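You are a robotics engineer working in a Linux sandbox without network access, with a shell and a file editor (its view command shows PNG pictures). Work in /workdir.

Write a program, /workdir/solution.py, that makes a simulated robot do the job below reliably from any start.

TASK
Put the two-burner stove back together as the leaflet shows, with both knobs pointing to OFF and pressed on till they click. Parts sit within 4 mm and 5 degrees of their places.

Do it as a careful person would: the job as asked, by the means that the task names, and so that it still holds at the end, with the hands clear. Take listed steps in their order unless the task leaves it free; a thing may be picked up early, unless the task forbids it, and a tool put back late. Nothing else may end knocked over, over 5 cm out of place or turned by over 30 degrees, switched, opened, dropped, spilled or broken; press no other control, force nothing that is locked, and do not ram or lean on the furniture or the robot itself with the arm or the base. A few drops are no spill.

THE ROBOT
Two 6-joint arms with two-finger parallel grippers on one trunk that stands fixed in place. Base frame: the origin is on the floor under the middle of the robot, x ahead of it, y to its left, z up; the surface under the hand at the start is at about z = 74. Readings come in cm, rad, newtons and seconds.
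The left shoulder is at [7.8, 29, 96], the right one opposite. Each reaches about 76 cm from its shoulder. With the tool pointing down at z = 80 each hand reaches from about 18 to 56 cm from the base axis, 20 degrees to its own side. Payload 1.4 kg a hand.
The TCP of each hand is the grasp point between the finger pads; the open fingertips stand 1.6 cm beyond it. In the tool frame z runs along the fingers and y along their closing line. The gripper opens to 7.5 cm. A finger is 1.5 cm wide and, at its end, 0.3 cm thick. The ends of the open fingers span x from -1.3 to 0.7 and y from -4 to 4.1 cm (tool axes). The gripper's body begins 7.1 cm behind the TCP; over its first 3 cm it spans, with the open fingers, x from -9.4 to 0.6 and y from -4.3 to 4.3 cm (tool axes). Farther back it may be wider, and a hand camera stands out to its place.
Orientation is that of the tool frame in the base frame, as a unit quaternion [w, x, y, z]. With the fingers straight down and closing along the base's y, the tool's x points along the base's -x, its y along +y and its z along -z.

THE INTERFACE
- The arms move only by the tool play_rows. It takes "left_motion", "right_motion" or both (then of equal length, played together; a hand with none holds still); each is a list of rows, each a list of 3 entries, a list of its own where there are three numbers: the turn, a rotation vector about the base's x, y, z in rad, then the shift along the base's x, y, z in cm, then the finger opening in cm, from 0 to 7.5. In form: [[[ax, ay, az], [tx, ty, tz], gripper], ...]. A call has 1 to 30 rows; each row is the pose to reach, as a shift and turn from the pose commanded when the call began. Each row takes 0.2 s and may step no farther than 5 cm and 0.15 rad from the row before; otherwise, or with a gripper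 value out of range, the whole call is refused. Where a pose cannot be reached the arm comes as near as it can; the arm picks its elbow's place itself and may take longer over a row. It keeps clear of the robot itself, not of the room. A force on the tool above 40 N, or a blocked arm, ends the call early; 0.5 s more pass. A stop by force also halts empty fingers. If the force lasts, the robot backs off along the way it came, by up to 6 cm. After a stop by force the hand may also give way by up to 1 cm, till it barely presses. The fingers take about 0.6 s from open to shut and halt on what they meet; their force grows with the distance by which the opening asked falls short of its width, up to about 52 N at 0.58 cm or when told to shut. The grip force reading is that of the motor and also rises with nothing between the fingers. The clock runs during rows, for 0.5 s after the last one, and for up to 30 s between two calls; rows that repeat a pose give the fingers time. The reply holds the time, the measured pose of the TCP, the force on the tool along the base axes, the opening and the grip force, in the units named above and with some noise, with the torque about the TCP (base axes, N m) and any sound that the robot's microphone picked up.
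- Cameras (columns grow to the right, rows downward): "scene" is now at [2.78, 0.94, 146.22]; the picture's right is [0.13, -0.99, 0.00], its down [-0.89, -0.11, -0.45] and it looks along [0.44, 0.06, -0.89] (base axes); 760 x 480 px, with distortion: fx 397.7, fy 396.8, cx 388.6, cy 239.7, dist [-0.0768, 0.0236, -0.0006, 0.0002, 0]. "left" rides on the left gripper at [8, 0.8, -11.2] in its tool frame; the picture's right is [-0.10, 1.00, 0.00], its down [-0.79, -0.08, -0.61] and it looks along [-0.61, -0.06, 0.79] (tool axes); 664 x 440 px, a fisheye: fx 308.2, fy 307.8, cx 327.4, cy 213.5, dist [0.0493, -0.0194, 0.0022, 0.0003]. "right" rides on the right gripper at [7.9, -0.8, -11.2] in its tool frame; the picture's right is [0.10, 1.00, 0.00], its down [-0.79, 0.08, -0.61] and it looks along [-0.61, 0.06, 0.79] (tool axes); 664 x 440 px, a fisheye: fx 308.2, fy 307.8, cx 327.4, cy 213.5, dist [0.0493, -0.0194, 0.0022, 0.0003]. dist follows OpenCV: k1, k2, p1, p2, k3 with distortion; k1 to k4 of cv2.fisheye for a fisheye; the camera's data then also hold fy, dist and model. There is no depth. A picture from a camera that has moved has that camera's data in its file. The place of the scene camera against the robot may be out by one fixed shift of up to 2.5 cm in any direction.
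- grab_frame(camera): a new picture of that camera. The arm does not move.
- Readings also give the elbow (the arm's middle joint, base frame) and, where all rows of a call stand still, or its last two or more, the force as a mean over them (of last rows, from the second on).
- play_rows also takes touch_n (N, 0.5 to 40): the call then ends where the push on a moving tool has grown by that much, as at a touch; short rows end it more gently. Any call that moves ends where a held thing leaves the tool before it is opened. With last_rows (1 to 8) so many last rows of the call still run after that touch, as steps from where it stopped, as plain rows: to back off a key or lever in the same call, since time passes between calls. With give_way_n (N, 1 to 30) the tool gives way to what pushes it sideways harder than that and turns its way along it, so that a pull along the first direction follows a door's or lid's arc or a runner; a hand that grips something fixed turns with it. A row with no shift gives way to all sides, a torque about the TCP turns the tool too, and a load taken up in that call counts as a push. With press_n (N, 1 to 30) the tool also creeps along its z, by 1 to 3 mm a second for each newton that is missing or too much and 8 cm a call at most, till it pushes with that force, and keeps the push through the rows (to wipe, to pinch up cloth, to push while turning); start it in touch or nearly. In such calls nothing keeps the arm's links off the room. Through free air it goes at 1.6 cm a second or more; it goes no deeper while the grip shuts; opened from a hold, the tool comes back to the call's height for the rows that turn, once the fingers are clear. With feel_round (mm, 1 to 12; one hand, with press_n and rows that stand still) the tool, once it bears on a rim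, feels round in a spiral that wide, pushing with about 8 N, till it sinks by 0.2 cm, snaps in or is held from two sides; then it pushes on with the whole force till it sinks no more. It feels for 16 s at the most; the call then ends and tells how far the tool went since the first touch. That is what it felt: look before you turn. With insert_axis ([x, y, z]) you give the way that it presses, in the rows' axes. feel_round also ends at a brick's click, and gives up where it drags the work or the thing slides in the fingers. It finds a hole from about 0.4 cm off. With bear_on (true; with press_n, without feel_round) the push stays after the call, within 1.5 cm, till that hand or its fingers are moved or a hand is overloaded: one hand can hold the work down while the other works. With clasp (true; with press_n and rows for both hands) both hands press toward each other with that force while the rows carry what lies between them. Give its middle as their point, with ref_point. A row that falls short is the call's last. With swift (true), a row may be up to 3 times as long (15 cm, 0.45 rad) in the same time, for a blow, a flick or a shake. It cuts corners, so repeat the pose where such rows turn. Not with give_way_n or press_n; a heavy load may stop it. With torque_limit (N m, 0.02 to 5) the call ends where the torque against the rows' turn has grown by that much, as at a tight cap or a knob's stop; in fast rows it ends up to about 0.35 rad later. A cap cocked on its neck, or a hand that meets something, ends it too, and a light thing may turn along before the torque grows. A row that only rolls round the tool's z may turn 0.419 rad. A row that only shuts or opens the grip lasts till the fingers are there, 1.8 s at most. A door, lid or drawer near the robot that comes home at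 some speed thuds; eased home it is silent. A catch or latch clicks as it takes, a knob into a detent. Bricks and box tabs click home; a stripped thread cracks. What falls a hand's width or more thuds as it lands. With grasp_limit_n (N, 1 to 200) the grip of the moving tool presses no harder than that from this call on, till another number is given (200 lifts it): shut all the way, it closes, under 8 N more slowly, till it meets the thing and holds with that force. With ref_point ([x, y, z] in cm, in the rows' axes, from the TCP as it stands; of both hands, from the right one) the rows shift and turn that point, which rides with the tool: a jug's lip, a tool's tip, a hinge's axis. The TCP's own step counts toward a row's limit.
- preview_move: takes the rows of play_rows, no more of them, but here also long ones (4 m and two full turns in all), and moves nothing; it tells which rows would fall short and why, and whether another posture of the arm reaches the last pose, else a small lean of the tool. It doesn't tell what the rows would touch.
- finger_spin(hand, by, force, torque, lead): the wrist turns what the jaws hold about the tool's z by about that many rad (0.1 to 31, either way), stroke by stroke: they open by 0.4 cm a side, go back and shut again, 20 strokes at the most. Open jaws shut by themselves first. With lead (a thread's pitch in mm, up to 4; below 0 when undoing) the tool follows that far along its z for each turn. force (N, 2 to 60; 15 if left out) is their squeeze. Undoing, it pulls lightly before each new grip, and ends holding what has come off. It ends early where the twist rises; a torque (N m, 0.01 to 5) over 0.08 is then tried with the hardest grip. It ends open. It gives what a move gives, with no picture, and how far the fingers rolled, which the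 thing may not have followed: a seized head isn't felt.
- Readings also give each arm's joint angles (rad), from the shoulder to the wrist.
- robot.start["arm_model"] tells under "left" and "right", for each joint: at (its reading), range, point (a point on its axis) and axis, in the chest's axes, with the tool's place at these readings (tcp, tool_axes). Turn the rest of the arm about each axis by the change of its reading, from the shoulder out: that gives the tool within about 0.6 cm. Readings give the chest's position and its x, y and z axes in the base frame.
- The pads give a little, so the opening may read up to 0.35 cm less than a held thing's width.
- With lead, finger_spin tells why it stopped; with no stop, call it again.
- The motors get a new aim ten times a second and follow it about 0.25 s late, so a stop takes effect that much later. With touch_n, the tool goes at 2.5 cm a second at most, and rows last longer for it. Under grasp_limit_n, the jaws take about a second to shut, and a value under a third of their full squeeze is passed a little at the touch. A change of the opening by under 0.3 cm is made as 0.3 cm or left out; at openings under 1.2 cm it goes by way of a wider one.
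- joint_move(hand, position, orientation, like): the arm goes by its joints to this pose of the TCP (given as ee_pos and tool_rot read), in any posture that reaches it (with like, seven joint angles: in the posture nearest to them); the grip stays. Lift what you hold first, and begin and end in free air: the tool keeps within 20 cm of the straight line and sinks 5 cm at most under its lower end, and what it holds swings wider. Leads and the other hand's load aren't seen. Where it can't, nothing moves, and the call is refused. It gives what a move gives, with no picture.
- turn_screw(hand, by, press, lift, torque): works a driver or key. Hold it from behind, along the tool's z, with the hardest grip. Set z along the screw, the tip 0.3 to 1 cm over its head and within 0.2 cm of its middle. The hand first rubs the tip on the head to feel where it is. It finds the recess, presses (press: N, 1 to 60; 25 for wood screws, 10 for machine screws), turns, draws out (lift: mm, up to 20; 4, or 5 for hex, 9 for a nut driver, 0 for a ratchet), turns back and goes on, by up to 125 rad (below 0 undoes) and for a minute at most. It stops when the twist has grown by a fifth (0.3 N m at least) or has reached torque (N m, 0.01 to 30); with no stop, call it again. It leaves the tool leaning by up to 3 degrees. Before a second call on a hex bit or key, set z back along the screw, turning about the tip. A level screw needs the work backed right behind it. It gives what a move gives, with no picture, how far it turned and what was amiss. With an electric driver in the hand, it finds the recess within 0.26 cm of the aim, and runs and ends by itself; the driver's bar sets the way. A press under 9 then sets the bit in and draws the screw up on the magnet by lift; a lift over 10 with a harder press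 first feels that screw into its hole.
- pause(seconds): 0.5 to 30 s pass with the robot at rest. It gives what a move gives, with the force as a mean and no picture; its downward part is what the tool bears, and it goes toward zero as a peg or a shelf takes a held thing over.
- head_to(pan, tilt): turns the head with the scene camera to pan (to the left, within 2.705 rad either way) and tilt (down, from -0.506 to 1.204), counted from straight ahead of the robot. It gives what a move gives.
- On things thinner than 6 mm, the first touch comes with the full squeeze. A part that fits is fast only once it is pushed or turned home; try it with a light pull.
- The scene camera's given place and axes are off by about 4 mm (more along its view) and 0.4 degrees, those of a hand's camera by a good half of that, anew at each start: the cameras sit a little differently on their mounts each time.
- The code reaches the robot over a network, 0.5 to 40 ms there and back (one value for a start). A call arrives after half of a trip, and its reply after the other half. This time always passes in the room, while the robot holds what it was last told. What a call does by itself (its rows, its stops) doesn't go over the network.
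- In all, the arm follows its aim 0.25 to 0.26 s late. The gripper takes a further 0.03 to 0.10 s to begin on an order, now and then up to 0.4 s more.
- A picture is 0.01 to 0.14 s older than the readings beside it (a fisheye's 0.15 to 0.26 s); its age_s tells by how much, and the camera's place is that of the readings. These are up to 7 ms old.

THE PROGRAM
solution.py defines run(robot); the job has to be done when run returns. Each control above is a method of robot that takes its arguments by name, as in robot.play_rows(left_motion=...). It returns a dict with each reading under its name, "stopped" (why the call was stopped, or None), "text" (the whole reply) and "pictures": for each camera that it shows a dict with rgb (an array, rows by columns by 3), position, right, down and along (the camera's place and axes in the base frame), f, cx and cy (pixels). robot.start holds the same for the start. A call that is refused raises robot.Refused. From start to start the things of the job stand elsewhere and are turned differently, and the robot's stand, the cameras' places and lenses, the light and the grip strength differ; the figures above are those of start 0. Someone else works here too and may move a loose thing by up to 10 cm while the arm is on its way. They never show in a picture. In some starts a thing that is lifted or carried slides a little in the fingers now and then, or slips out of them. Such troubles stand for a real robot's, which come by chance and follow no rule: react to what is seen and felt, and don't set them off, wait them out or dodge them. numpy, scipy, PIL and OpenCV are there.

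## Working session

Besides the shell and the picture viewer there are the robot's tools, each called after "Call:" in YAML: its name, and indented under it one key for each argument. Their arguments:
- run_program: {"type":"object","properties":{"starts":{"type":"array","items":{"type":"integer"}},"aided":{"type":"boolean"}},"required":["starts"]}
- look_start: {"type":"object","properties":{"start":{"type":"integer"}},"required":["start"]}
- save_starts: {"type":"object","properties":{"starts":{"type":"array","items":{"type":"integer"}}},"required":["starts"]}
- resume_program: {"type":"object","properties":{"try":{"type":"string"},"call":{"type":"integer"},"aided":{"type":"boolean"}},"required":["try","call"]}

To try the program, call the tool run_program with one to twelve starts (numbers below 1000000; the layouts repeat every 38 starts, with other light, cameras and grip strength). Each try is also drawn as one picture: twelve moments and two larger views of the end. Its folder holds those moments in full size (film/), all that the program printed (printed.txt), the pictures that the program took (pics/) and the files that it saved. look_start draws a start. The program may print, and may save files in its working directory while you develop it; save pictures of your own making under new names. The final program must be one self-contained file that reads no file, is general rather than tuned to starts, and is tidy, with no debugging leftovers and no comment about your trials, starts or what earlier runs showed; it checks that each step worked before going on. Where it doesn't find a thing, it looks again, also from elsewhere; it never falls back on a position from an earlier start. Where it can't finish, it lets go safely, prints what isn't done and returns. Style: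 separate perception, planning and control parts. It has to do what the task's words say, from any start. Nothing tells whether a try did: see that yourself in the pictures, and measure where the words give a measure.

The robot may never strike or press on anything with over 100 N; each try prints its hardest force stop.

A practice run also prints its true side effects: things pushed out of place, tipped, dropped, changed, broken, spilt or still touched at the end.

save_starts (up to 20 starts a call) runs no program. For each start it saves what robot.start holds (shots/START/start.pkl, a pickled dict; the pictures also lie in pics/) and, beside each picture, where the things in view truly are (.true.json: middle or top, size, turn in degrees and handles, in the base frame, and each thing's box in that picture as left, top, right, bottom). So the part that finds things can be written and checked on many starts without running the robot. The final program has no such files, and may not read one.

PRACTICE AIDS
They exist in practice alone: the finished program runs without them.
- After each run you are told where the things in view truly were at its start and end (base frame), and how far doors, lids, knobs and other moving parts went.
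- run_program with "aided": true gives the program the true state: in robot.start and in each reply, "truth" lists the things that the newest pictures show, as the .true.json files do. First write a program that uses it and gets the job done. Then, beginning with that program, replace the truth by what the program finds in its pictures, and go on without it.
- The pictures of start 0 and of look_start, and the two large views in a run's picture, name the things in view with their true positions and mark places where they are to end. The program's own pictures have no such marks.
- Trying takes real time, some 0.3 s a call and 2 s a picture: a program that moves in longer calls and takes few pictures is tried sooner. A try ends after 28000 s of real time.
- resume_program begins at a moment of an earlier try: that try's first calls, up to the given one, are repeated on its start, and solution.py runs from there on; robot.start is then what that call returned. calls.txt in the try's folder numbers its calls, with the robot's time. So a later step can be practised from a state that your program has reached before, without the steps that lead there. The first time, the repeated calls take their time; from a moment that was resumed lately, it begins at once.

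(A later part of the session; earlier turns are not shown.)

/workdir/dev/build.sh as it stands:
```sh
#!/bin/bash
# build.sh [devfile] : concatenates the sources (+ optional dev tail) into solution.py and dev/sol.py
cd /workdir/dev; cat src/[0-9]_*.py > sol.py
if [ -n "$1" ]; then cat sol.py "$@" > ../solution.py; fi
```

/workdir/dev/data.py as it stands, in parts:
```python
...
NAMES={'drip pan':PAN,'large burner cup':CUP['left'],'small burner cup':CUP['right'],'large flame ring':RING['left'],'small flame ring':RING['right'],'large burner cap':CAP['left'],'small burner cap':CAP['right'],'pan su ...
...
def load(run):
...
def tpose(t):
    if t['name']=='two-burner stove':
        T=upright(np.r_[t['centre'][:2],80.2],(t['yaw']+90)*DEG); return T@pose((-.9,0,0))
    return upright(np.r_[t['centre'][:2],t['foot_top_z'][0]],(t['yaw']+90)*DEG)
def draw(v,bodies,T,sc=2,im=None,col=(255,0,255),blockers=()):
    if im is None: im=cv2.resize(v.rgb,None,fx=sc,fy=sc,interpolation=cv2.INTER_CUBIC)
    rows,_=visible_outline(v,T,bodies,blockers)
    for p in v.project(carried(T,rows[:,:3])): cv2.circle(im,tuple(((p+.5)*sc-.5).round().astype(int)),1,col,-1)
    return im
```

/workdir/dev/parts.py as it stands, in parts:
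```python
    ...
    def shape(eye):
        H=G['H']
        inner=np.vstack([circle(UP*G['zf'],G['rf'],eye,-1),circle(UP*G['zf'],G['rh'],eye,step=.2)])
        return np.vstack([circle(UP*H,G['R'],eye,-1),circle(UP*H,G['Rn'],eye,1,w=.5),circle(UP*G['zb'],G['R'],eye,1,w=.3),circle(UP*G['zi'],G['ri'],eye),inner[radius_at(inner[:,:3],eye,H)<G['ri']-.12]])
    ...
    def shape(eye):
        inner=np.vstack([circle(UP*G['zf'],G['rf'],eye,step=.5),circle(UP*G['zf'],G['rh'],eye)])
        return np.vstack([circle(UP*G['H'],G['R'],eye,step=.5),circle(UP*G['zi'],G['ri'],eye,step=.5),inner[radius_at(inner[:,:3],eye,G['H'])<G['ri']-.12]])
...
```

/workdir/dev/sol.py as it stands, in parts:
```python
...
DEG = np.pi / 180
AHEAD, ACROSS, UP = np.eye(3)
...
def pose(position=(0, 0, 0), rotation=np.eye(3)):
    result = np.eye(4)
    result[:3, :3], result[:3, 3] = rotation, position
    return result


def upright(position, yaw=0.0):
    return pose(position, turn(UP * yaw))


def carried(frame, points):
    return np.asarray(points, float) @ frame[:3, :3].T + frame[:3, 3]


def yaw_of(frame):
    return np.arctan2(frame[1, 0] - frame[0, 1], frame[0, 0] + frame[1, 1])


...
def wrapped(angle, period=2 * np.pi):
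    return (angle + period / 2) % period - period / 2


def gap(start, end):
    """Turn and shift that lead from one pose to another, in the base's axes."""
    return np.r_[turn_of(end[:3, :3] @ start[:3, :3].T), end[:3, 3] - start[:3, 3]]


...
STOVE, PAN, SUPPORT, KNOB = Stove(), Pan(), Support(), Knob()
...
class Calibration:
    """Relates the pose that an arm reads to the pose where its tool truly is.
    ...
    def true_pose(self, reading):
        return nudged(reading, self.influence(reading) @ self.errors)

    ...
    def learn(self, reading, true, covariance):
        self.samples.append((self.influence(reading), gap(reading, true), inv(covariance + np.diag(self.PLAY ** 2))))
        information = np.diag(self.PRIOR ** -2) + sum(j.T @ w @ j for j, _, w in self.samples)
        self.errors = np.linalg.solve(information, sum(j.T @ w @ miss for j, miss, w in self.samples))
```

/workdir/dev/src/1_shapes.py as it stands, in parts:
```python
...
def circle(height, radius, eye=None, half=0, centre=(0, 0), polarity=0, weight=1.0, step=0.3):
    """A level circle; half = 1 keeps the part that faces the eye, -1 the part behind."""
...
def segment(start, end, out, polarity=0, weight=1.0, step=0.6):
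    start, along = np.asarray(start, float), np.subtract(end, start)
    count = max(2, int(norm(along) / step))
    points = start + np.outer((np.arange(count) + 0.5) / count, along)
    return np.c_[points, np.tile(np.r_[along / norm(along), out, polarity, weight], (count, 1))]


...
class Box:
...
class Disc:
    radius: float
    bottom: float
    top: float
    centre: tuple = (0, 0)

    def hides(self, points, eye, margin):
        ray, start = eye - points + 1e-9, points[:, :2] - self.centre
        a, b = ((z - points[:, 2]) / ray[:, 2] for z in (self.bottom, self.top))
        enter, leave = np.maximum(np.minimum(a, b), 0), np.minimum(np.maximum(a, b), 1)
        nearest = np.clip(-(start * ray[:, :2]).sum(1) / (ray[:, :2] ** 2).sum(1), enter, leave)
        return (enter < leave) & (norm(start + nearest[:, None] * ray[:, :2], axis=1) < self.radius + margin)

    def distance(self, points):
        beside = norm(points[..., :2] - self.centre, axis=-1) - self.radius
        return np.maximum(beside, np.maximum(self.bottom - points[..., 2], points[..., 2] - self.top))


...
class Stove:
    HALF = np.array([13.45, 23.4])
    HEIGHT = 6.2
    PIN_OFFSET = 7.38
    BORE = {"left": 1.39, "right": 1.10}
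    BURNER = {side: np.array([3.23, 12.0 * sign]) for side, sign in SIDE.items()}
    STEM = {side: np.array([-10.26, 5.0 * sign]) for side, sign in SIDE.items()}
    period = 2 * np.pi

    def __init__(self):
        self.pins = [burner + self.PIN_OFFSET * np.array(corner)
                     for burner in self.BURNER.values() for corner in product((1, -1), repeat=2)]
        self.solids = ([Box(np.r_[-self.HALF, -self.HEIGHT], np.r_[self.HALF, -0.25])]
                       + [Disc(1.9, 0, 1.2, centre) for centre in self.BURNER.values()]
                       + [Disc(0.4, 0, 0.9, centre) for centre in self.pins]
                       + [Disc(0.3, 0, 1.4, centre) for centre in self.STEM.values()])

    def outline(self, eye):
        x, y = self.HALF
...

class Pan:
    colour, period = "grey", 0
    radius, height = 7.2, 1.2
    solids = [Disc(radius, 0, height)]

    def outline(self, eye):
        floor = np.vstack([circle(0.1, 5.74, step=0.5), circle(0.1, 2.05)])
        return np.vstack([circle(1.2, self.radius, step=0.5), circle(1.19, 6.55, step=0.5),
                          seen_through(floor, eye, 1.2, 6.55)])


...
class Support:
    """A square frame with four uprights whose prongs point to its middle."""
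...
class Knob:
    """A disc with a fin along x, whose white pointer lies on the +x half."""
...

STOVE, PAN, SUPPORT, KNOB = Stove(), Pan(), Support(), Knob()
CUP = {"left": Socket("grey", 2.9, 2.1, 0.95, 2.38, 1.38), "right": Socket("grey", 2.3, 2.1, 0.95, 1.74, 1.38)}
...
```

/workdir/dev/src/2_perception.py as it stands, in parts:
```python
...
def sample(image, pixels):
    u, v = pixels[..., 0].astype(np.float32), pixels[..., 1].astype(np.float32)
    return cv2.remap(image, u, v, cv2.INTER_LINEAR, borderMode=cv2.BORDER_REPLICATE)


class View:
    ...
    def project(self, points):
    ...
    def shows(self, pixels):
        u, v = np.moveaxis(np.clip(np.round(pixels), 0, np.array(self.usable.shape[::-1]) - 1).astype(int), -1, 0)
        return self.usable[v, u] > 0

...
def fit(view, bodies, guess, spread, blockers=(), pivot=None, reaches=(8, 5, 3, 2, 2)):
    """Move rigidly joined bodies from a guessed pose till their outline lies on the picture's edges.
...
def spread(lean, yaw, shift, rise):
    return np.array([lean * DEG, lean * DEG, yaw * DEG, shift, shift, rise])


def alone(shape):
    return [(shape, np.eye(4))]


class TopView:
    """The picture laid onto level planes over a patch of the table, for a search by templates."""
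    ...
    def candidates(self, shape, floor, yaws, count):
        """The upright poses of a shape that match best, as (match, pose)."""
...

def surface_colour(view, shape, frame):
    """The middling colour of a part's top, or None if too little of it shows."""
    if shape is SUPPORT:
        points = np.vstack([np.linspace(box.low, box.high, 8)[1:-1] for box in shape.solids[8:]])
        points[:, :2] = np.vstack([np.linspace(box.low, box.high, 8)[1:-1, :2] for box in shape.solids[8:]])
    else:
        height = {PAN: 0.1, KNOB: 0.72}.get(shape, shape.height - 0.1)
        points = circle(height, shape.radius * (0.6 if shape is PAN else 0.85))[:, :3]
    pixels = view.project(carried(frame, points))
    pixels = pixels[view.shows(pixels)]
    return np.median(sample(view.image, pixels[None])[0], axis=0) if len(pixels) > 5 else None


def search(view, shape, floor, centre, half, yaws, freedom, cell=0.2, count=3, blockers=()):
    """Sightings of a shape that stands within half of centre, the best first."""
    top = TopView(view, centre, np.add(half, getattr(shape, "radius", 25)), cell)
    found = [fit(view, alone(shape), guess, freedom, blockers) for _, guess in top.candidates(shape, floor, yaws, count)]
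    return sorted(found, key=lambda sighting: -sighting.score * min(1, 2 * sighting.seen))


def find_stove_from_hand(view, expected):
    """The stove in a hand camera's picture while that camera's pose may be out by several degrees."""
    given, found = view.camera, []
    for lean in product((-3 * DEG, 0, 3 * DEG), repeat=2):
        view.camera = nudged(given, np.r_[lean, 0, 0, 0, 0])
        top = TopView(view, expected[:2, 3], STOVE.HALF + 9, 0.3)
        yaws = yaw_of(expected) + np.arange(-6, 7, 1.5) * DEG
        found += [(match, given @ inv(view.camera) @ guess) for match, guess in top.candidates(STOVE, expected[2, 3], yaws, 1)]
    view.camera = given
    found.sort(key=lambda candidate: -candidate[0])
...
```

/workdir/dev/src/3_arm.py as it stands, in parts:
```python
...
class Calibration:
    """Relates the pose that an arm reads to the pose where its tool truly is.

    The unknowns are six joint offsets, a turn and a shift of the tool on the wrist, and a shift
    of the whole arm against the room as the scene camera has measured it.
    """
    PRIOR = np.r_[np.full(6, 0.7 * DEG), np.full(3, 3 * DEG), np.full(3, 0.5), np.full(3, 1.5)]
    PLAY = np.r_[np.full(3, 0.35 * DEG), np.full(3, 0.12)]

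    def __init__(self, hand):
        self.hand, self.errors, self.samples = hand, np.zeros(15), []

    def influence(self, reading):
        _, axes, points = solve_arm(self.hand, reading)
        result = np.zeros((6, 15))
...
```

```bash
cd /workdir/dev; cat > /tmp/t.py <<'E'
import sys,time; sys.path.insert(0,'/workdir/dev')
from data import *
np.set_printoptions(precision=2,suppress=True,linewidth=200)
K=np.r_[[57.3]*3,1,1,1]
out=pickle.load(open('/tmp/cal.pkl','rb'))
rng=np.random.default_rng(0)
for name,pr in dict(a=(.7,3,.5,1.5),b=(.01,3,.5,1.5),c=(.3,3,.3,1.5),d=(1.5,3,1,1.5),e=(1,3,.3,1.5)).items():
  Calibration.PRIOR=np.repeat(np.array(pr)*[DEG,DEG,1,1],[6,3,3,3])
  for k in (1,2,4,8,20):
    E=[]
    for (run,h),S in out.items():
        S=[s for s in S if s[3]>.55]
        for rep in range(10):
            idx=rng.permutation(len(S)); c=Calibration(h)
            for i in idx[:k]: c.learn(*S[i][:3])
            E+=[gap(c.true_pose(S[i][0]),S[i][1])*K for i in idx[k:]]
        if k==20 and name=='a': print(run,h,c.errors*np.repeat([57.3,1],[9,6]))
    print(name,k,np.sqrt((np.array(E)**2).mean(0)))
E
python /tmp/t.py
```

```text
a 1 [0.84 1.3  0.91 0.31 0.33 0.33]
a 2 [0.78 1.01 0.81 0.3  0.37 0.37]
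a 4 [0.59 0.86 0.74 0.25 0.29 0.29]
a 8 [0.51 0.59 0.69 0.22 0.27 0.25]
006_start9 left [ 0.25 -0.05  0.17 -0.27  1.15  0.02  0.09 -0.84  0.61 -0.12 -0.07 -0.65 -0.2  -0.42 -0.56]
006_start9 right [ 0.15 -0.09  0.56  1.14 -0.03 -0.06 -0.06 -0.47 -1.29 -0.44  0.05 -0.61  0.74 -0.21 -0.74]
006_start18 left [-1.1  -0.52  0.28  1.72  3.55  0.1  -0.08 -0.46  1.3   0.13  0.18 -0.82  1.11 -0.71 -1.08]
006_start18 right [-0.95 -0.41 -0.82 -2.87  1.4  -0.01 -0.2  -0.54 -0.11 -0.37 -0.02 -0.53 -2.11  0.27 -0.91]
a 20 [0.44 0.58 0.66 0.18 0.24 0.25]
b 1 [0.98 1.4  0.99 0.33 0.38 0.36]
b 2 [0.9  1.34 0.88 0.28 0.32 0.36]
b 4 [0.85 1.12 0.72 0.25 0.31 0.28]
b 8 [0.91 1.02 0.71 0.21 0.3  0.27]
b 20 [0.76 1.06 0.76 0.19 0.27 0.26]
c 1 [0.98 1.46 1.   0.3  0.36 0.37]
c 2 [0.84 1.05 0.85 0.28 0.33 0.28]
c 4 [0.63 0.95 0.73 0.25 0.3  0.27]
c 8 [0.53 0.79 0.7  0.22 0.27 0.25]
c 20 [0.48 0.64 0.66 0.2  0.25 0.23]
d 1 [0.84 1.23 0.89 0.35 0.39 0.37]
d 2 [0.54 0.74 0.77 0.3  0.33 0.28]
d 4 [0.5  0.62 0.74 0.28 0.31 0.26]
d 8 [0.41 0.54 0.7  0.22 0.27 0.26]
d 20 [0.39 0.51 0.67 0.18 0.23 0.24]
e 1 [0.91 1.17 0.95 0.3  0.35 0.35]
e 2 [0.66 0.87 0.8  0.27 0.3  0.28]
e 4 [0.46 0.65 0.71 0.24 0.28 0.26]
e 8 [0.46 0.57 0.68 0.21 0.26 0.25]
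e 20 [0.42 0.51 0.64 0.17 0.23 0.23]
```

```bash
cd /workdir/dev; sed -i 's/np.full(6, 0.7 \* DEG), np.full(3, 3 \* DEG), np.full(3, 0.5)/np.full(6, 1.3 * DEG), np.full(3, 2 * DEG), np.full(3, 0.5)/' src/3_arm.py
cat >> src/2_perception.py <<'E'
def find_stove_from_above(view):
    """The stove in the scene camera's picture."""
    top = TopView(view, (45, 0), (40, 50), 0.35)
    found = [candidate for height in (78, 80, 82)
             for candidate in top.candidates(STOVE, height, np.arange(-16, 17, 2) * DEG, 2)]
    found.sort(key=lambda candidate: -candidate[0])
    return max((fit(view, alone(STOVE), guess, spread(0.4, 2, 1, 2)) for _, guess in found[:3]),
               key=lambda sighting: sighting.score)


E
./build.sh; cat > /tmp/t.py <<'E'
import sys,time; sys.path.insert(0,'/workdir/dev')
from data import *
np.set_printoptions(precision=2,suppress=True,linewidth=200)
K=np.r_[[57.3]*3,1,1,1]
rows=[]
for run in [f'007_start{s}' for s in (4,7,8,12,15,16,20,25)]:
    V=[v for v in load(run) if v.cam=='scene']; TT={(t['name'],tuple(t['centre'])):t for v in V for t in v.truth if 'centre' in t}.values()
    v=V[0]; ST=[tpose(t) for t in TT if t['name']=='two-burner stove'][0]
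    t0=time.time(); s=find_stove_from_above(v); print(run,s.score,gap(ST,s.pose)*K,time.time()-t0)
    v.camera=ST@inv(s.pose)@v.camera
    top=TopView(v,(52,ST[1,3]),(40,75),.2); t0=time.time()
    for n,sh in NAMES.items():
        yaws=np.arange(0,sh.period-.01,4*DEG if sh is SUPPORT else 20*DEG) if sh.period else [0]
        for m,g in top.candidates(sh,74.3,yaws,8):
            f=fit(v,alone(sh),g,spread(2,8,.4,.2),reaches=(3,2,2)); c=surface_colour(v,sh,f.pose)
            if c is None: continue
            near=min(TT,key=lambda t:norm(tpose(t)[:2,3]-f.pose[:2,3])); d=norm(tpose(near)[:2,3]-f.pose[:2,3])
            rows.append((run[4:],n,near['name'] if d<1.5 else '-',m,f.score,d,c,f.pose[:2,3]-ST[:2,3],wrapped(yaw_of(f.pose)-yaw_of(tpose(near)),sh.period or 1e-9)/DEG))
    print(time.time()-t0)
pickle.dump(rows,open('/tmp/rows.pkl','wb'))
for n in NAMES:
    print('==',n)
    T=[r for r in rows if r[1]==n and r[2]==n]
    print(' true',len(T),'match',np.array([r[3] for r in T]),'\n  score',np.array([r[4] for r in T]),'\n  d',np.array([r[5] for r in T]),'\n  yaw',np.array([r[8] for r in T]).round() if 'kn' in n or 'supp' in n else '',' '.join(str(r[6].round().astype(int)) for r in T[:9]))
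    for r in sorted([r for r in rows if r[1]==n and r[2]!=n],key=lambda r:-r[3]-r[4])[:4]: print('   false',r[0],r[2],round(r[3],2),round(r[4],2),r[6].round(),r[7].round())
E
python /tmp/t.py
```

```text
007_start4 0.6779853500408783 [-0.01  0.17 -0.18  1.49 -0.13  0.6 ] 1.3157482147216797
5.8929829597473145
007_start7 0.7470086323338472 [-0.16 -0.06  0.16  0.93 -0.23  0.72] 1.2230267524719238
5.9419262409210205
007_start8 0.6964414876109518 [ 0.    0.15 -0.27 -0.57 -0.91  0.49] 1.244462251663208
5.976541996002197
007_start12 0.7157196922034749 [ 0.11  0.01 -0.24  1.15  0.56  0.85] 1.1950130462646484Traceback (most recent call last):
  File "/tmp/t.py", line 17, in <module>
    near=min(TT,key=lambda t:norm(tpose(t)[:2,3]-f.pose[:2,3])); d=norm(tpose(near)[:2,3]-f.pose[:2,3])
  File "/tmp/t.py", line 17, in <lambda>
    near=min(TT,key=lambda t:norm(tpose(t)[:2,3]-f.pose[:2,3])); d=norm(tpose(near)[:2,3]-f.pose[:2,3])
                                  ~~~~~^^^
  File "/workdir/dev/data.py", line 18, in tpose
    return upright(np.r_[t['centre'][:2],t['foot_top_z'][0]],(t['yaw']+90)*DEG)
                                         ~^^^^^^^^^^^^^^
KeyError: 'foot_top_z'
```

```bash
cd /workdir/dev; sed -i "s/t\['foot_top_z'\]\[0\]\],/t.get('foot_top_z',[t['centre'][2]-t.get('size',[0,0,0])[2]\/2])[0]],/; s/(t\['yaw'\]+90)\*DEG)\$/(t.get('yaw',0)+90)*DEG)/" data.py; python /tmp/t.py | grep -v '^[0-9]'
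```

```text
== drip pan
 true 43 match [0.62 0.59 0.36 0.35 0.33 0.72 0.58 0.41 0.37 0.34 0.33 0.63 0.54 0.37 0.33 0.72 0.63 0.4  0.37 0.36 0.35 0.61 0.56 0.34 0.33 0.33 0.62 0.55 0.37 0.33 0.74 0.52 0.4  0.36 0.36 0.33 0.32 0.63 0.6
 0.38 0.37 0.32 0.32] 
  score [0.64 0.65 0.31 0.37 0.27 0.73 0.64 0.3  0.32 0.28 0.26 0.62 0.6  0.31 0.34 0.75 0.71 0.3  0.26 0.27 0.26 0.64 0.62 0.28 0.31 0.32 0.66 0.63 0.34 0.3  0.76 0.58 0.26 0.3  0.26 0.3  0.24 0.64 0.66
 0.26 0.26 0.24 0.25] 
  d [0.25 0.13 1.24 0.56 1.44 0.16 0.07 1.47 0.76 1.25 1.36 0.4  0.4  1.24 0.6  0.09 0.29 1.49 1.18 1.45 1.01 0.32 0.37 1.29 0.86 0.59 0.33 0.35 1.14 0.68 0.11 0.14 1.43 0.95 1.32 1.01 1.17 0.13 0.23
 1.41 1.48 1.32 1.21] 
  yaw  [115 107  99] [104  97  89] [103  96  88] [113 105  96] [105  98  90] [85 90 93] [69 73 75] [84 88 93] [86 91 95]
   false start4 - 0.39 0.33 [112. 145. 168.] [ 11. -45.]
   false start8 - 0.37 0.33 [ 81. 137. 101.] [10. 47.]
   false start7 - 0.38 0.32 [ 65. 119.  95.] [15. 46.]
   false start15 - 0.39 0.29 [ 75. 109. 140.] [ 10. -45.]
== large burner cup
 true 8 match [0.53 0.69 0.6  0.62 0.52 0.59 0.64 0.51] 
  score [0.47 0.53 0.54 0.53 0.46 0.52 0.48 0.45] 
  d [0.14 0.07 0.12 0.5  0.5  0.18 0.24 0.35] 
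  yaw  [138 128 113] [106 115 121] [121 125 123] [106 108 110] [91 92 88] [106 110 108] [ 98 101 106] [102 100  92]
   false start4 large flame ring 0.72 0.56 [189. 149.  64.] [ 6. 33.]
   false start16 large flame ring 0.71 0.57 [123. 104.  47.] [ 9. 30.]
   false start7 large flame ring 0.69 0.57 [106.  90.  39.] [12. 32.]
   false start7 small flame ring 0.78 0.48 [ 93. 105.  97.] [ 11. -30.]
== small burner cup
 true 8 match [0.66 0.63 0.47 0.71 0.62 0.66 0.61 0.68] 
  score [0.53 0.64 0.47 0.66 0.54 0.66 0.61 0.67] 
  d [0.5  0.05 0.13 0.16 0.2  0.22 0.06 0.54] 
  yaw  [140 147 128] [104 117 117] [122 129 117] [129 132 129] [ 95 106 101] [106 120 115] [ 96 103  98] [126 133 124]
   false start7 small flame ring 0.74 0.59 [139. 118.  60.] [ 11. -30.]
   false start20 small flame ring 0.7 0.6 [135. 107.  56.] [  9. -34.]
   false start4 small flame ring 0.69 0.58 [160. 128.  64.] [  9. -29.]
   false start12 small flame ring 0.71 0.55 [122. 100.  50.] [ 16. -33.]
== large flame ring
 true 8 match [0.68 0.68 0.57 0.71 0.62 0.66 0.64 0.65] 
  score [0.72 0.74 0.65 0.75 0.68 0.69 0.69 0.7 ] 
  d [0.08 0.07 0.34 0.12 0.18 0.21 0.06 0.28] 
  yaw  [192 154  66] [105  90  40] [115  99  43] [160 128  56] [117  97  44] [122 104  46] [97 78 33] [154 125  54]
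   false start12 large burner cup 0.61 0.54 [113. 112. 112.] [ 25. -31.]
   false start8 small flame ring 0.66 0.47 [101. 111.  92.] [ 10. -29.]
   false start25 small burner cup 0.62 0.5 [ 80. 112.  91.] [19. 29.]
   false start7 small flame ring 0.69 0.42 [ 82. 101.  77.] [ 11. -30.]
== small flame ring
 true 8 match [0.62 0.68 0.6  0.6  0.62 0.5  0.67 0.56] 
  score [0.7  0.8  0.66 0.74 0.71 0.53 0.68 0.69] 
  d [0.45 0.23 0.37 0.06 0.16 0.11 0.13 0.47] 
  yaw  [156 128  69] [135 117  64] [143 122  76] [119  99  53] [97 86 51] [92 77 38] [131 106  59] [103  87  49]
   false start25 small burner cup 0.64 0.7 [124. 134. 123.] [20. 29.]
   false start16 small burner cup 0.62 0.67 [104. 122. 115.] [20. 34.]
   false start12 small burner cup 0.6 0.6 [130. 134. 131.] [21. 30.]
   false start20 - 0.66 0.53 [152. 148. 148.] [  6. -12.]
== large burner cap
 true 8 match [0.85 0.9  0.83 0.91 0.86 0.89 0.86 0.87] 
  score [0.76 0.81 0.81 0.78 0.8  0.77 0.77 0.74] 
  d [0.23 0.09 0.11 0.08 0.21 0.44 0.18 0.09] 
  yaw  [69 70 73] [49 54 58] [59 65 67] [58 60 64] [43 48 55] [45 56 65] [48 49 55] [47 50 54]
   false start8 large flame ring 0.81 0.72 [113. 103.  47.] [10. 35.]
   false start7 large flame ring 0.86 0.64 [102.  91.  41.] [13. 33.]
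   false start4 large flame ring 0.86 0.59 [187. 154.  71.] [ 7. 33.]
   false start25 large flame ring 0.88 0.54 [149. 126.  55.] [ 9. 34.]
== small burner cap
 true 8 match [0.84 0.89 0.85 0.74 0.77 0.85 0.83 0.85] 
  score [0.75 0.75 0.78 0.7  0.71 0.76 0.73 0.73] 
  d [0.19 0.02 0.28 0.16 0.3  0.21 0.11 0.22] 
  yaw  [70 78 64] [43 51 51] [54 70 57] [55 57 56] [46 55 51] [48 60 56] [41 51 44] [57 64 57]
   false start16 small flame ring 0.82 0.84 [96. 82. 46.] [ 27. -36.]
   false start12 small flame ring 0.88 0.74 [115.  99.  59.] [ 16. -34.]
   false start7 small flame ring 0.89 0.72 [127. 113.  67.] [ 12. -30.]
   false start7 large burner cup 0.8 0.8 [ 93.  98. 102.] [ 20. -35.]
== pan support
 true 43 match [0.7  0.64 0.44 0.36 0.33 0.75 0.71 0.41 0.39 0.66 0.65 0.36 0.35 0.35 0.35 0.32 0.75 0.72 0.41 0.36 0.7  0.7  0.41 0.37 0.33 0.32 0.32 0.66 0.66 0.57 0.38 0.34 0.71 0.62 0.4  0.36 0.34 0.7  0.67
 0.54 0.4  0.36 0.33] 
  score [0.92 0.92 0.92 0.92 0.9  0.94 0.91 0.39 0.94 0.92 0.92 0.91 0.91 0.92 0.91 0.39 0.92 0.92 0.92 0.12 0.92 0.9  0.92 0.91 0.37 0.89 0.9  0.91 0.89 0.9  0.91 0.89 0.92 0.91 0.39 0.9  0.38 0.91 0.89
 0.9  0.92 0.36 0.89] 
  d [0.36 0.27 0.15 0.06 0.57 0.14 0.03 1.12 0.1  0.27 0.36 0.5  0.43 0.06 0.44 1.18 0.05 0.2  0.24 1.4  0.28 0.27 0.42 0.03 0.97 0.48 0.39 0.31 0.51 0.24 0.17 0.36 0.08 0.04 1.18 0.16 1.29 0.31 0.39
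 0.22 0.1  1.37 0.43] 
  yaw [-0. -1. -0. -1. -0.  0.  0.  0.  0.  1.  0.  1.  1.  1.  0. -0.  0.  0.  0.  1. -0. -0. -0. -0. -0. -0. -0.  0. -0. -0.  0. -0. -0. -0. -0. -0. -0.  0.  1.  1.  0. -0.  0.] [45 51 54] [48 60 43] [42 51 55] [48 59 43] [43 51 53] [28 36 45] [30 43 40] [48 68 59] [29 37 46]
   false start7 - 0.38 0.44 [ 67.  98. 132.] [ 19. -47.]
   false start7 - 0.39 0.42 [ 57. 100.  80.] [17. 50.]
   false start12 - 0.37 0.44 [ 86. 115. 145.] [ 13. -50.]
   false start12 - 0.34 0.46 [ 83. 113. 145.] [ 16. -48.]
== stove knob
 true 16 match [0.7  0.67 0.63 0.63 0.69 0.63 0.74 0.69 0.64 0.61 0.65 0.62 0.69 0.64 0.69 0.64] 
  score [0.84 0.72 0.79 0.8  0.79 0.77 0.88 0.81 0.78 0.73 0.79 0.8  0.76 0.74 0.78 0.76] 
  d [0.15 0.09 0.08 0.14 0.33 0.38 0.15 0.18 0.19 0.3  0.3  0.18 0.06 0.14 0.11 0.15] 
  yaw [ -2.   1.  -8.  -3.   9.   3.   1.   4.  -9.   5.  12.  15.  -3. -14.   5.  -4.] [54 59 60] [38 45 33] [23 29 28] [36 43 53] [29 44 32] [51 61 67] [38 43 49] [32 37 35] [27 35 43]
   false start20 - 0.58 0.52 [104. 102. 101.] [  6. -12.]
   false start7 - 0.68 0.4 [62. 68. 71.] [ 7. 14.]
   false start12 small burner cup 0.6 0.46 [119. 119. 120.] [21. 30.]
   false start12 - 0.67 0.37 [122. 121. 121.] [ 7. 13.]
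```

```bash
cd /workdir/dev; cat > /tmp/t.py <<'E'
import sys,time,json; sys.path.insert(0,'/workdir/dev')
from data import *
np.set_printoptions(precision=1,suppress=True,linewidth=200)
for i in range(26):
    th={}
    for f in glob.glob(f'/workdir/shots/{i}/pics/*.true.json'):
        for t in json.load(open(f))['things']:
            if 'centre' in t: th[t['name']]=t
    ST=tpose(th['two-burner stove']); o=[]
    for n in ('stove leaflet','green stove tray','blue stove tray'):
        if n in th: L=inv(ST)@tpose(th[n]); o.append(f"{n[:7]} {L[:2,3]} {wrapped(yaw_of(L))/DEG:.0f}"+(f" {th[n]['size']} {th[n]['tilt']}" if 'leaf' in n and i<2 else ''))
    for n in ('large burner cup','small flame ring'):
        if n in th:
            L=inv(ST)@tpose(th[n])
            if L[0,3]>19: o.append(f"{n[6:]} {L[:2,3]}")
    print(i,' | '.join(o))
V=[v for v in load('007_start16') if v.cam=='right']
ims=[]
for v in V:
    for t in v.truth:
        if t['name']=='large burner cup' or t['name']=='stove knob': pass
print(len(V))
v=[v for v in load('007_start16') if v.cam=='scene'][2]
a=cv2.resize(v.rgb[0:240,130:470],None,fx=2.6,fy=2.6,interpolation=cv2.INTER_CUBIC); b=cv2.resize(V[-1].rgb[::-1,::-1],None,fx=624/440,fy=624/440)
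cv2.imwrite('/tmp/a.png',np.hstack([a,b[:a.shape[0]]])[...,::-1])
E
python /tmp/t.py
```

```text
0 stove l [32.1  5.5] 8 [42.0, 19.3, 26.5] 0 | blue st [  6.9 -41.9] 2 | burner cup [ 22.4 -32.7]
1 green s [ 6.  42.5] 1 | blue st [  4.7 -44. ] 0 | burner cup [ 30.4 -29.8]
2 green s [ 6.3 42.2] -3 | blue st [  1.9 -42.7] -3
3 green s [ 2.8 43.1] -2 | blue st [ -0.4 -42.7] -2
4 green s [ 3.3 43.9] 2 | blue st [  4.4 -42.5] 0
5 green s [ 4.5 43.9] -1 | blue st [  3.8 -43. ] -3 | burner cup [ 21.4 -30.5]
6 green s [ 2.2 43.1] -3 | blue st [ -1.6 -44. ] -2
7 green s [ 8.5 42.8] -1 | blue st [  7.1 -42.2] -1
8 green s [ 3.3 43.9] 4 | blue st [  4.4 -42.1] 1 | burner cup [ 21.9 -28.8]
9 stove l [30.8 -0.3] 2 | green s [ 4.3 44.4] 2 | blue st [  4.  -41.5] 0 | flame ring [ 26.3 -30.9]
10 stove l [27.  -1.3] 0 | green s [-1.2 42.7] 2 | blue st [  0.3 -44.1] -1 | flame ring [ 21.6 -32.5]
11 blue st [  4.6 -41.4] 1 | burner cup [ 25.3 -27.5]
12 green s [ 4.4 42.5] 0 | blue st [  4.4 -42.5] 0 | burner cup [ 25.2 -30.8]
13 stove l [26.8  0.6] 1 | green s [-0.8 42.8] 1 | blue st [  0.5 -43. ] 0 | flame ring [ 25.8 -33.2]
14 blue st [  4.2 -43.2] 1 | flame ring [ 28.  -26.2]
15 blue st [  1.5 -42.2] -3 | burner cup [ 26.6 -36.9]
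16 green s [ 5.5 43.9] -5 | blue st [  4.6 -43.7] -1 | burner cup [ 27.9 -27.7] | flame ring [ 27.  -35.6]
17 green s [ 2.7 41.9] -2 | blue st [  0.5 -43.4] 0
18 green s [ 3.2 44.8] -5 | blue st [  0.1 -42.9] -1
19 green s [ 7.5 42.9] 2 | blue st [  4.2 -43.4] -5
20 green s [ 4.2 44.7] 3 | blue st [  4.3 -43.7] -2
21 green s [-0.4 42.2] 4 | blue st [  5.1 -42.3] 4
22 green s [ 2.1 42.4] 0 | burner cup [ 28.9 -29.3]
23 stove l [34.5 -0.6] -2 | green s [ 7.2 42.7] 2 | blue st [  8.4 -43. ] 0 | burner cup [ 32.6 -30.3] | flame ring [ 19.9 -30.4]
24 blue st [  5.6 -42.6] -1 | burner cup [ 21.5 -28.9]
25 green s [ 4.3 41.4] 0 | blue st [  3.4 -43. ] 0 | burner cup [ 33.8 -27.8]
7
```

View /tmp/a.png

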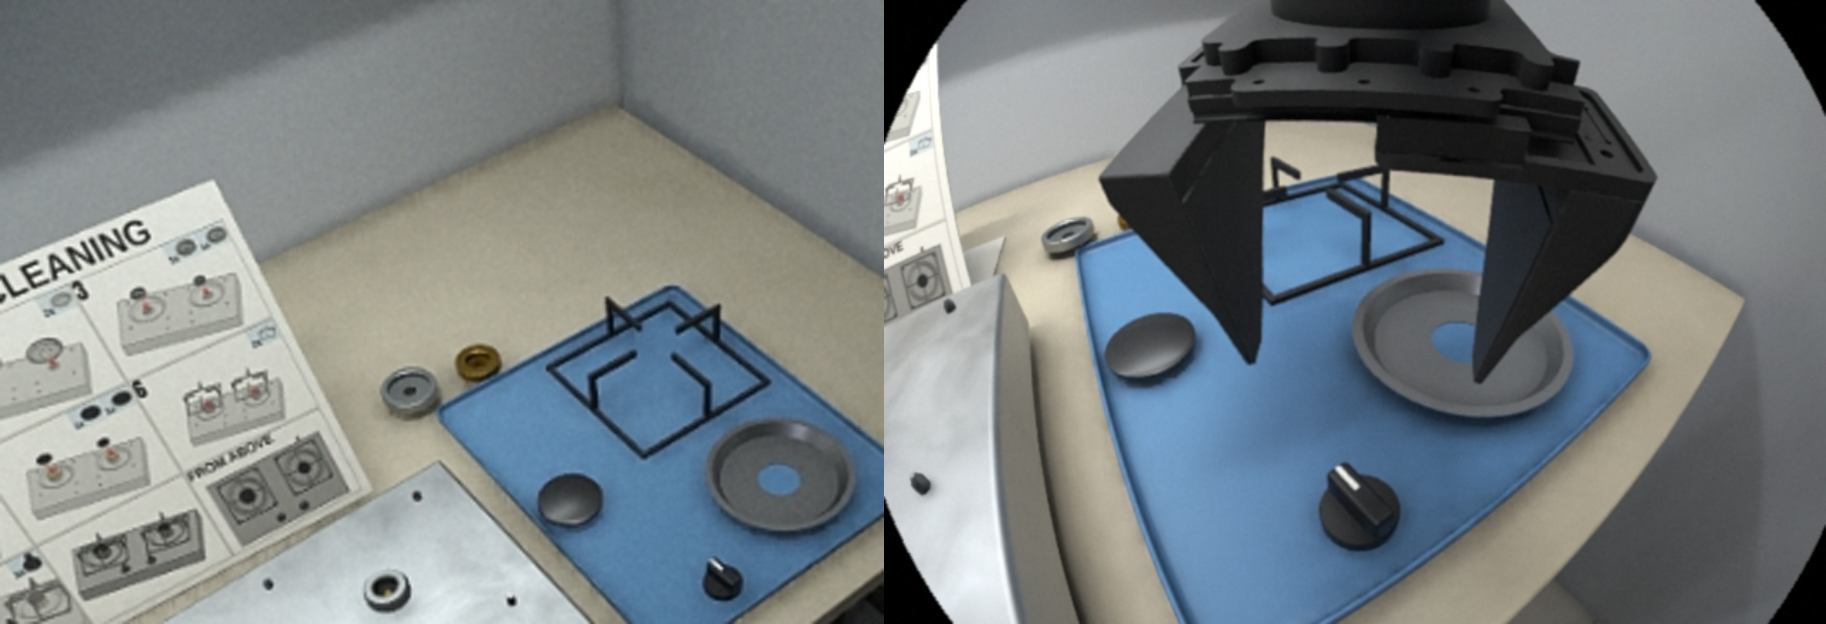

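```bash
cd /workdir/dev; python - <<'E'
s=open('src/1_shapes.py').read()
s=s.replace('''    centre: tuple = (0, 0)

    def hides''','''    centre: tuple = (0, 0)
    hollow: float = -np.inf     # radius of a round opening, which counts for distances only

    def hides''')
s=s.replace('''        beside = norm(points[..., :2] - self.centre, axis=-1) - self.radius
''','''        radius = norm(points[..., :2] - self.centre, axis=-1)
        beside = np.maximum(radius - self.radius, self.hollow - radius)
''')
s=s.replace('''    solids = [Disc(radius, 0, height)]
''','''    solids = [Disc(radius, 0, height, hollow=5.74)]
''')
s=s.replace('''class Pan:
''','''class Tray:
    HALF, FLOOR, HEIGHT, WALL = np.array([19.5, 16.0]), 0.4, 1.2, 0.5
    radius = 20

    def __init__(self):
        (x, y), top = self.HALF, self.HEIGHT
        self.whole = Box((-x, -y, 0), (x, y, top))
        self.solids = [wall for sign in (1, -1) for wall in (Box((sign * x, -y, 0), (sign * (x - self.WALL), y, top)),
                                                             Box((-x, sign * y, 0), (x, sign * (y - self.WALL), top)))]

    def outline(self, eye):
        return self.whole.outline(eye, 0)


class Leaflet:
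    """A board that leans away from the stove; its frame lies in the middle of its foot."""
    HALF, TOP = 21.0, np.array([19.3, 0, 26.5])

    def __init__(self):
        self.solids = [self]

    def distance(self, points):
        normal = np.cross(self.TOP, ACROSS) / norm(self.TOP)
        return np.maximum(np.abs(points[..., 1]) - self.HALF, points @ normal)

    def outline(self, eye):
        ends = [self.HALF * ACROSS, -self.HALF * ACROSS]
        return np.vstack([segment(*ends, -AHEAD)] + [segment(end, end + 0.7 * self.TOP, end / self.HALF) for end in ends])


class Pan:
''')
s=s.replace('STOVE, PAN, SUPPORT, KNOB = Stove(), Pan(), Support(), Knob()','STOVE, TRAY, LEAFLET, PAN, SUPPORT, KNOB = Stove(), Tray(), Leaflet(), Pan(), Support(), Knob()')
s=s.replace('''    period = 2 * np.pi

    def __init__(self):
        self.pins''','''    radius = 24

    def __init__(self):
        self.pins''')
open('src/1_shapes.py','w').write(s)
s=open('src/2_perception.py').read()
s=s.replace('getattr(shape, "radius", 25)','shape.radius')
a=s.index('def surface_colour'); b=s.index('def search(')
s=s[:a]+'''def surface_colour(view, shape, frame):
    """The middling colour of a round part's top, or None if too little of it shows."""
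    height, share = {PAN: (0.1, 0.6), KNOB: (0.72, 0.85)}.get(shape, (shape.height - 0.1, 0.85))
    pixels = view.project(carried(frame, circle(height, shape.radius * share)[:, :3]))
    pixels = pixels[view.shows(pixels)]
    return np.median(sample(view.image, pixels[None])[0], axis=0) if len(pixels) > 5 else None


def colour_agrees(view, shape, frame, grey=None):
    """Whether a part is of its kind's colour; grey is that of a drip pan in the same picture."""
    if shape in (PAN, SUPPORT):
        return True
    colour = surface_colour(view, shape, frame)
    if colour is None:
        return False
    relative = colour if grey is None else colour / grey
    if (relative[0] - relative[2]) / relative.sum() > 0.13:
        return shape.colour == "brass"
    if grey is None:
        return shape.colour != "brass"
    return np.ptp(relative) < 0.35 * relative.mean() and {
        "grey": 0.85 < relative.mean() < 2, "dark": relative.mean() < 0.85, "brass": False}[shape.colour]


def trial_yaws(shape):
    return np.arange(0, shape.period, (4 if shape is SUPPORT else 15) * DEG) if shape.period else np.zeros(1)


'''+s[b:]
s+='''def find_leaflet(view, stove):
    table = stove @ pose(-UP * STOVE.HEIGHT)
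    guesses = [table @ upright((x, y, 0), yaw * DEG) for x, y, yaw in product(range(16, 30, 2), (-3, 3), (-6, 0, 6))]
    return max((fit(view, alone(LEAFLET), guess, spread(0.1, 3, 2, 0.1), [(STOVE, stove)], reaches=(12, 6, 3, 2))
                for guess in guesses), key=lambda sighting: sighting.score)


'''
open('src/2_perception.py','w').write(s)
E
./build.sh; cat > /tmp/t.py <<'E'
import sys,time; sys.path.insert(0,'/workdir/dev')
from data import *
np.set_printoptions(precision=2,suppress=True,linewidth=200)
K=np.r_[[57.3]*3,1,1,1]
ims=[]
for run in [f'007_start{s}' for s in (4,7,8,12,15,16,20,25)]:
    V=[v for v in load(run) if v.cam=='scene']; TT={(t['name'],tuple(t['centre'])):t for v in V for t in v.truth if 'centre' in t}.values()
    v=V[0]; ST=[tpose(t) for t in TT if t['name']=='two-burner stove'][0]
    s=find_stove_from_above(v); v.camera=ST@inv(s.pose)@v.camera; t0=time.time()
    L=find_leaflet(v,ST); tl=[tpose(t)@pose((-9.65,0,0)) for t in TT if 'leaflet' in t['name']]
    im=draw(v,alone(LEAFLET),L.pose)
    print(run,'leaf',round(L.score,2),(inv(ST)@L.pose)[:2,3],gap(tl[0],L.pose)*K if tl else '',round(time.time()-t0,1))
    for sg in (1,-1):
        f=search(v,TRAY,74,ST[:2,3]+[3,43*sg],(12,8),np.arange(-12,13,2)*DEG,spread(.2,3,1,.1),.35,2,[(STOVE,ST)])[0]
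        print('  tray',round(f.score,2),[gap(tpose(t),f.pose)*K for t in TT if 'tray' in t['name'] and t['centre'][1]*sg>0]); draw(v,alone(TRAY),f.pose,im=im)
    ims.append(im[:520,250:1300])
cv2.imwrite('/tmp/a.png',np.vstack(ims[4:6])[...,::-1])
E
python /tmp/t.py
```

```text
007_start4 leaf 0.6 [22.13  1.04]  0.4
  tray 0.85 []
  tray 0.81 []
007_start7 leaf 0.72 [25.16 -1.65]  0.4
  tray 0.72 [array([-0.18,  0.  , -0.18, -0.05,  0.04, -0.06])]
  tray 0.85 []
007_start8 leaf 0.67 [21.05 -1.39]  0.5
  tray 0.84 []
  tray 0.82 []
007_start12 leaf 0.65 [21.19  2.37]  0.4
  tray 0.86 [array([ 0.02,  0.06,  0.09, -0.07,  0.15, -0.01])]
  tray 0.81 [array([ 0.23,  0.09,  0.16, -0.04, -0.07, -0.11])]
007_start15 leaf 0.65 [21.02  2.04]  0.4
  tray 0.88 []
  tray 0.76 []
007_start16 leaf 0.68 [21.09  2.3 ]  0.5
  tray 0.69 []
  tray 0.82 []
007_start20 leaf 0.69 [21.77  3.87]  0.4
  tray 0.83 [array([-0.11,  0.05, -0.2 , -0.07,  0.08, -0.06])]
  tray 0.82 [array([ 0.09,  0.08, -0.22, -0.11, -0.02, -0.08])]
007_start25 leaf 0.61 [20.35  0.35]  0.4
  tray 0.74 []
  tray 0.79 [array([ 0.16, -0.04, -0.26,  0.41, -0.15, -0.08])]
```

View /tmp/a.png

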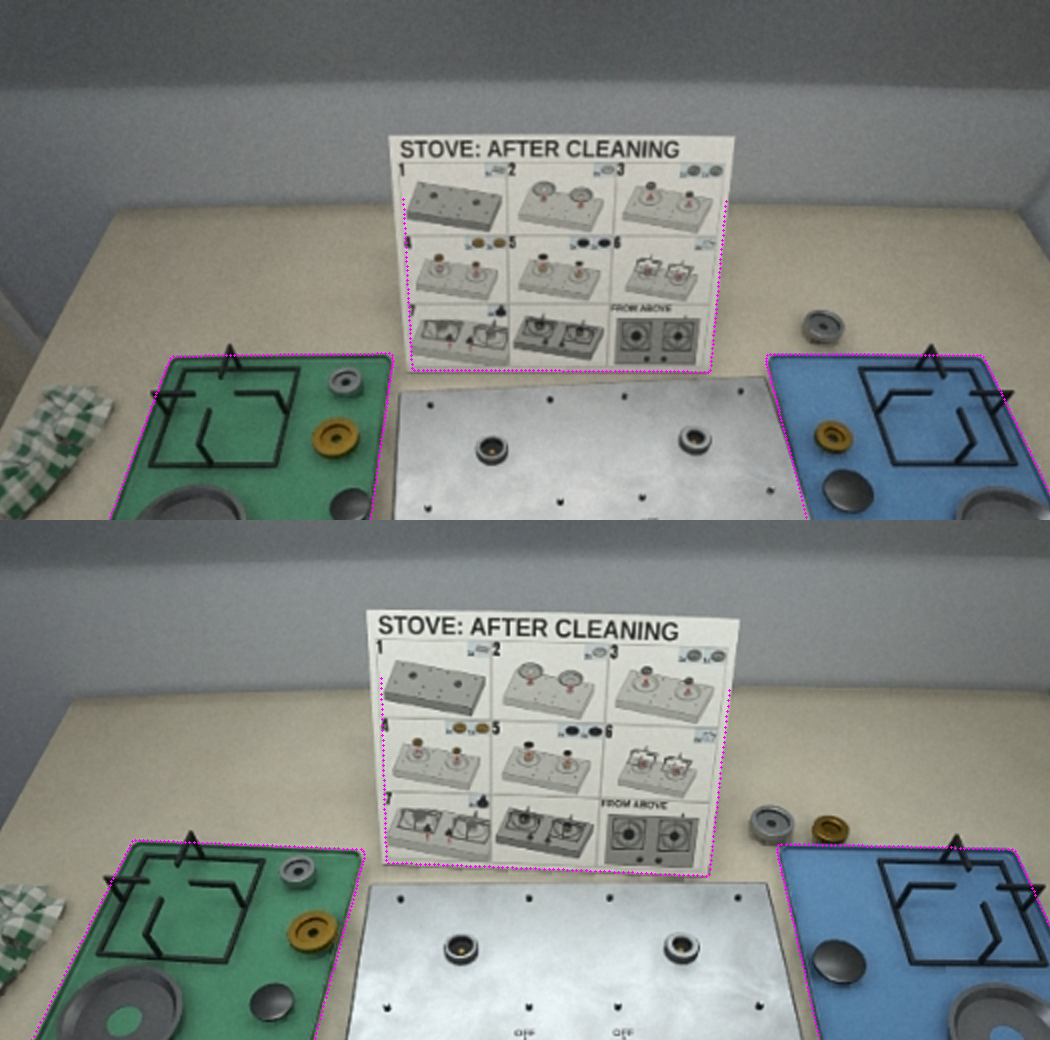

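```bash
cd /workdir/dev; cat > /tmp/t.py <<'E'
import sys,time; sys.path.insert(0,'/workdir/dev')
from data import *
np.set_printoptions(precision=2,suppress=True,linewidth=200)
for run,C in (('007_start16',[(366,90),(739,98),(710,356),(373,346)]),('007_start15',[(388,136),(736,136),(711,372),(402,372)])):
    V=[v for v in load(run) if v.cam=='scene']; TT={(t['name'],tuple(t['centre'])):t for v in V for t in v.truth if 'centre' in t}.values()
    v=V[0]; ST=[tpose(t) for t in TT if t['name']=='two-burner stove'][0]
    s=find_stove_from_above(v); v.camera=ST@inv(s.pose)@v.camera
    C=(np.array(C)+[250,0]+.5)/2-.5
    def f(p):
        T=ST@upright((p[0],p[1],p[2]-6.2),p[3]); P=np.array([(p[4],21,p[5]),(p[4],-21,p[5]),(0,-21,0),(0,21,0)])
        return (v.project(carried(T,P))-C).ravel()
    r=least_squares(f,[20,0,0,0,10,26]); print(r.x,r.fun)
E
python /tmp/t.py
```

```text
[18.05  2.97  2.92 -0.05 17.42 23.61] [-0.51 -0.37 -0.59  0.33  0.62  0.43  0.57 -0.39]
[18.69  2.84  2.41 -0.06 16.06 24.57] [-0.42 -0.33 -0.29  0.33  0.32  0.14  0.47 -0.14]
```

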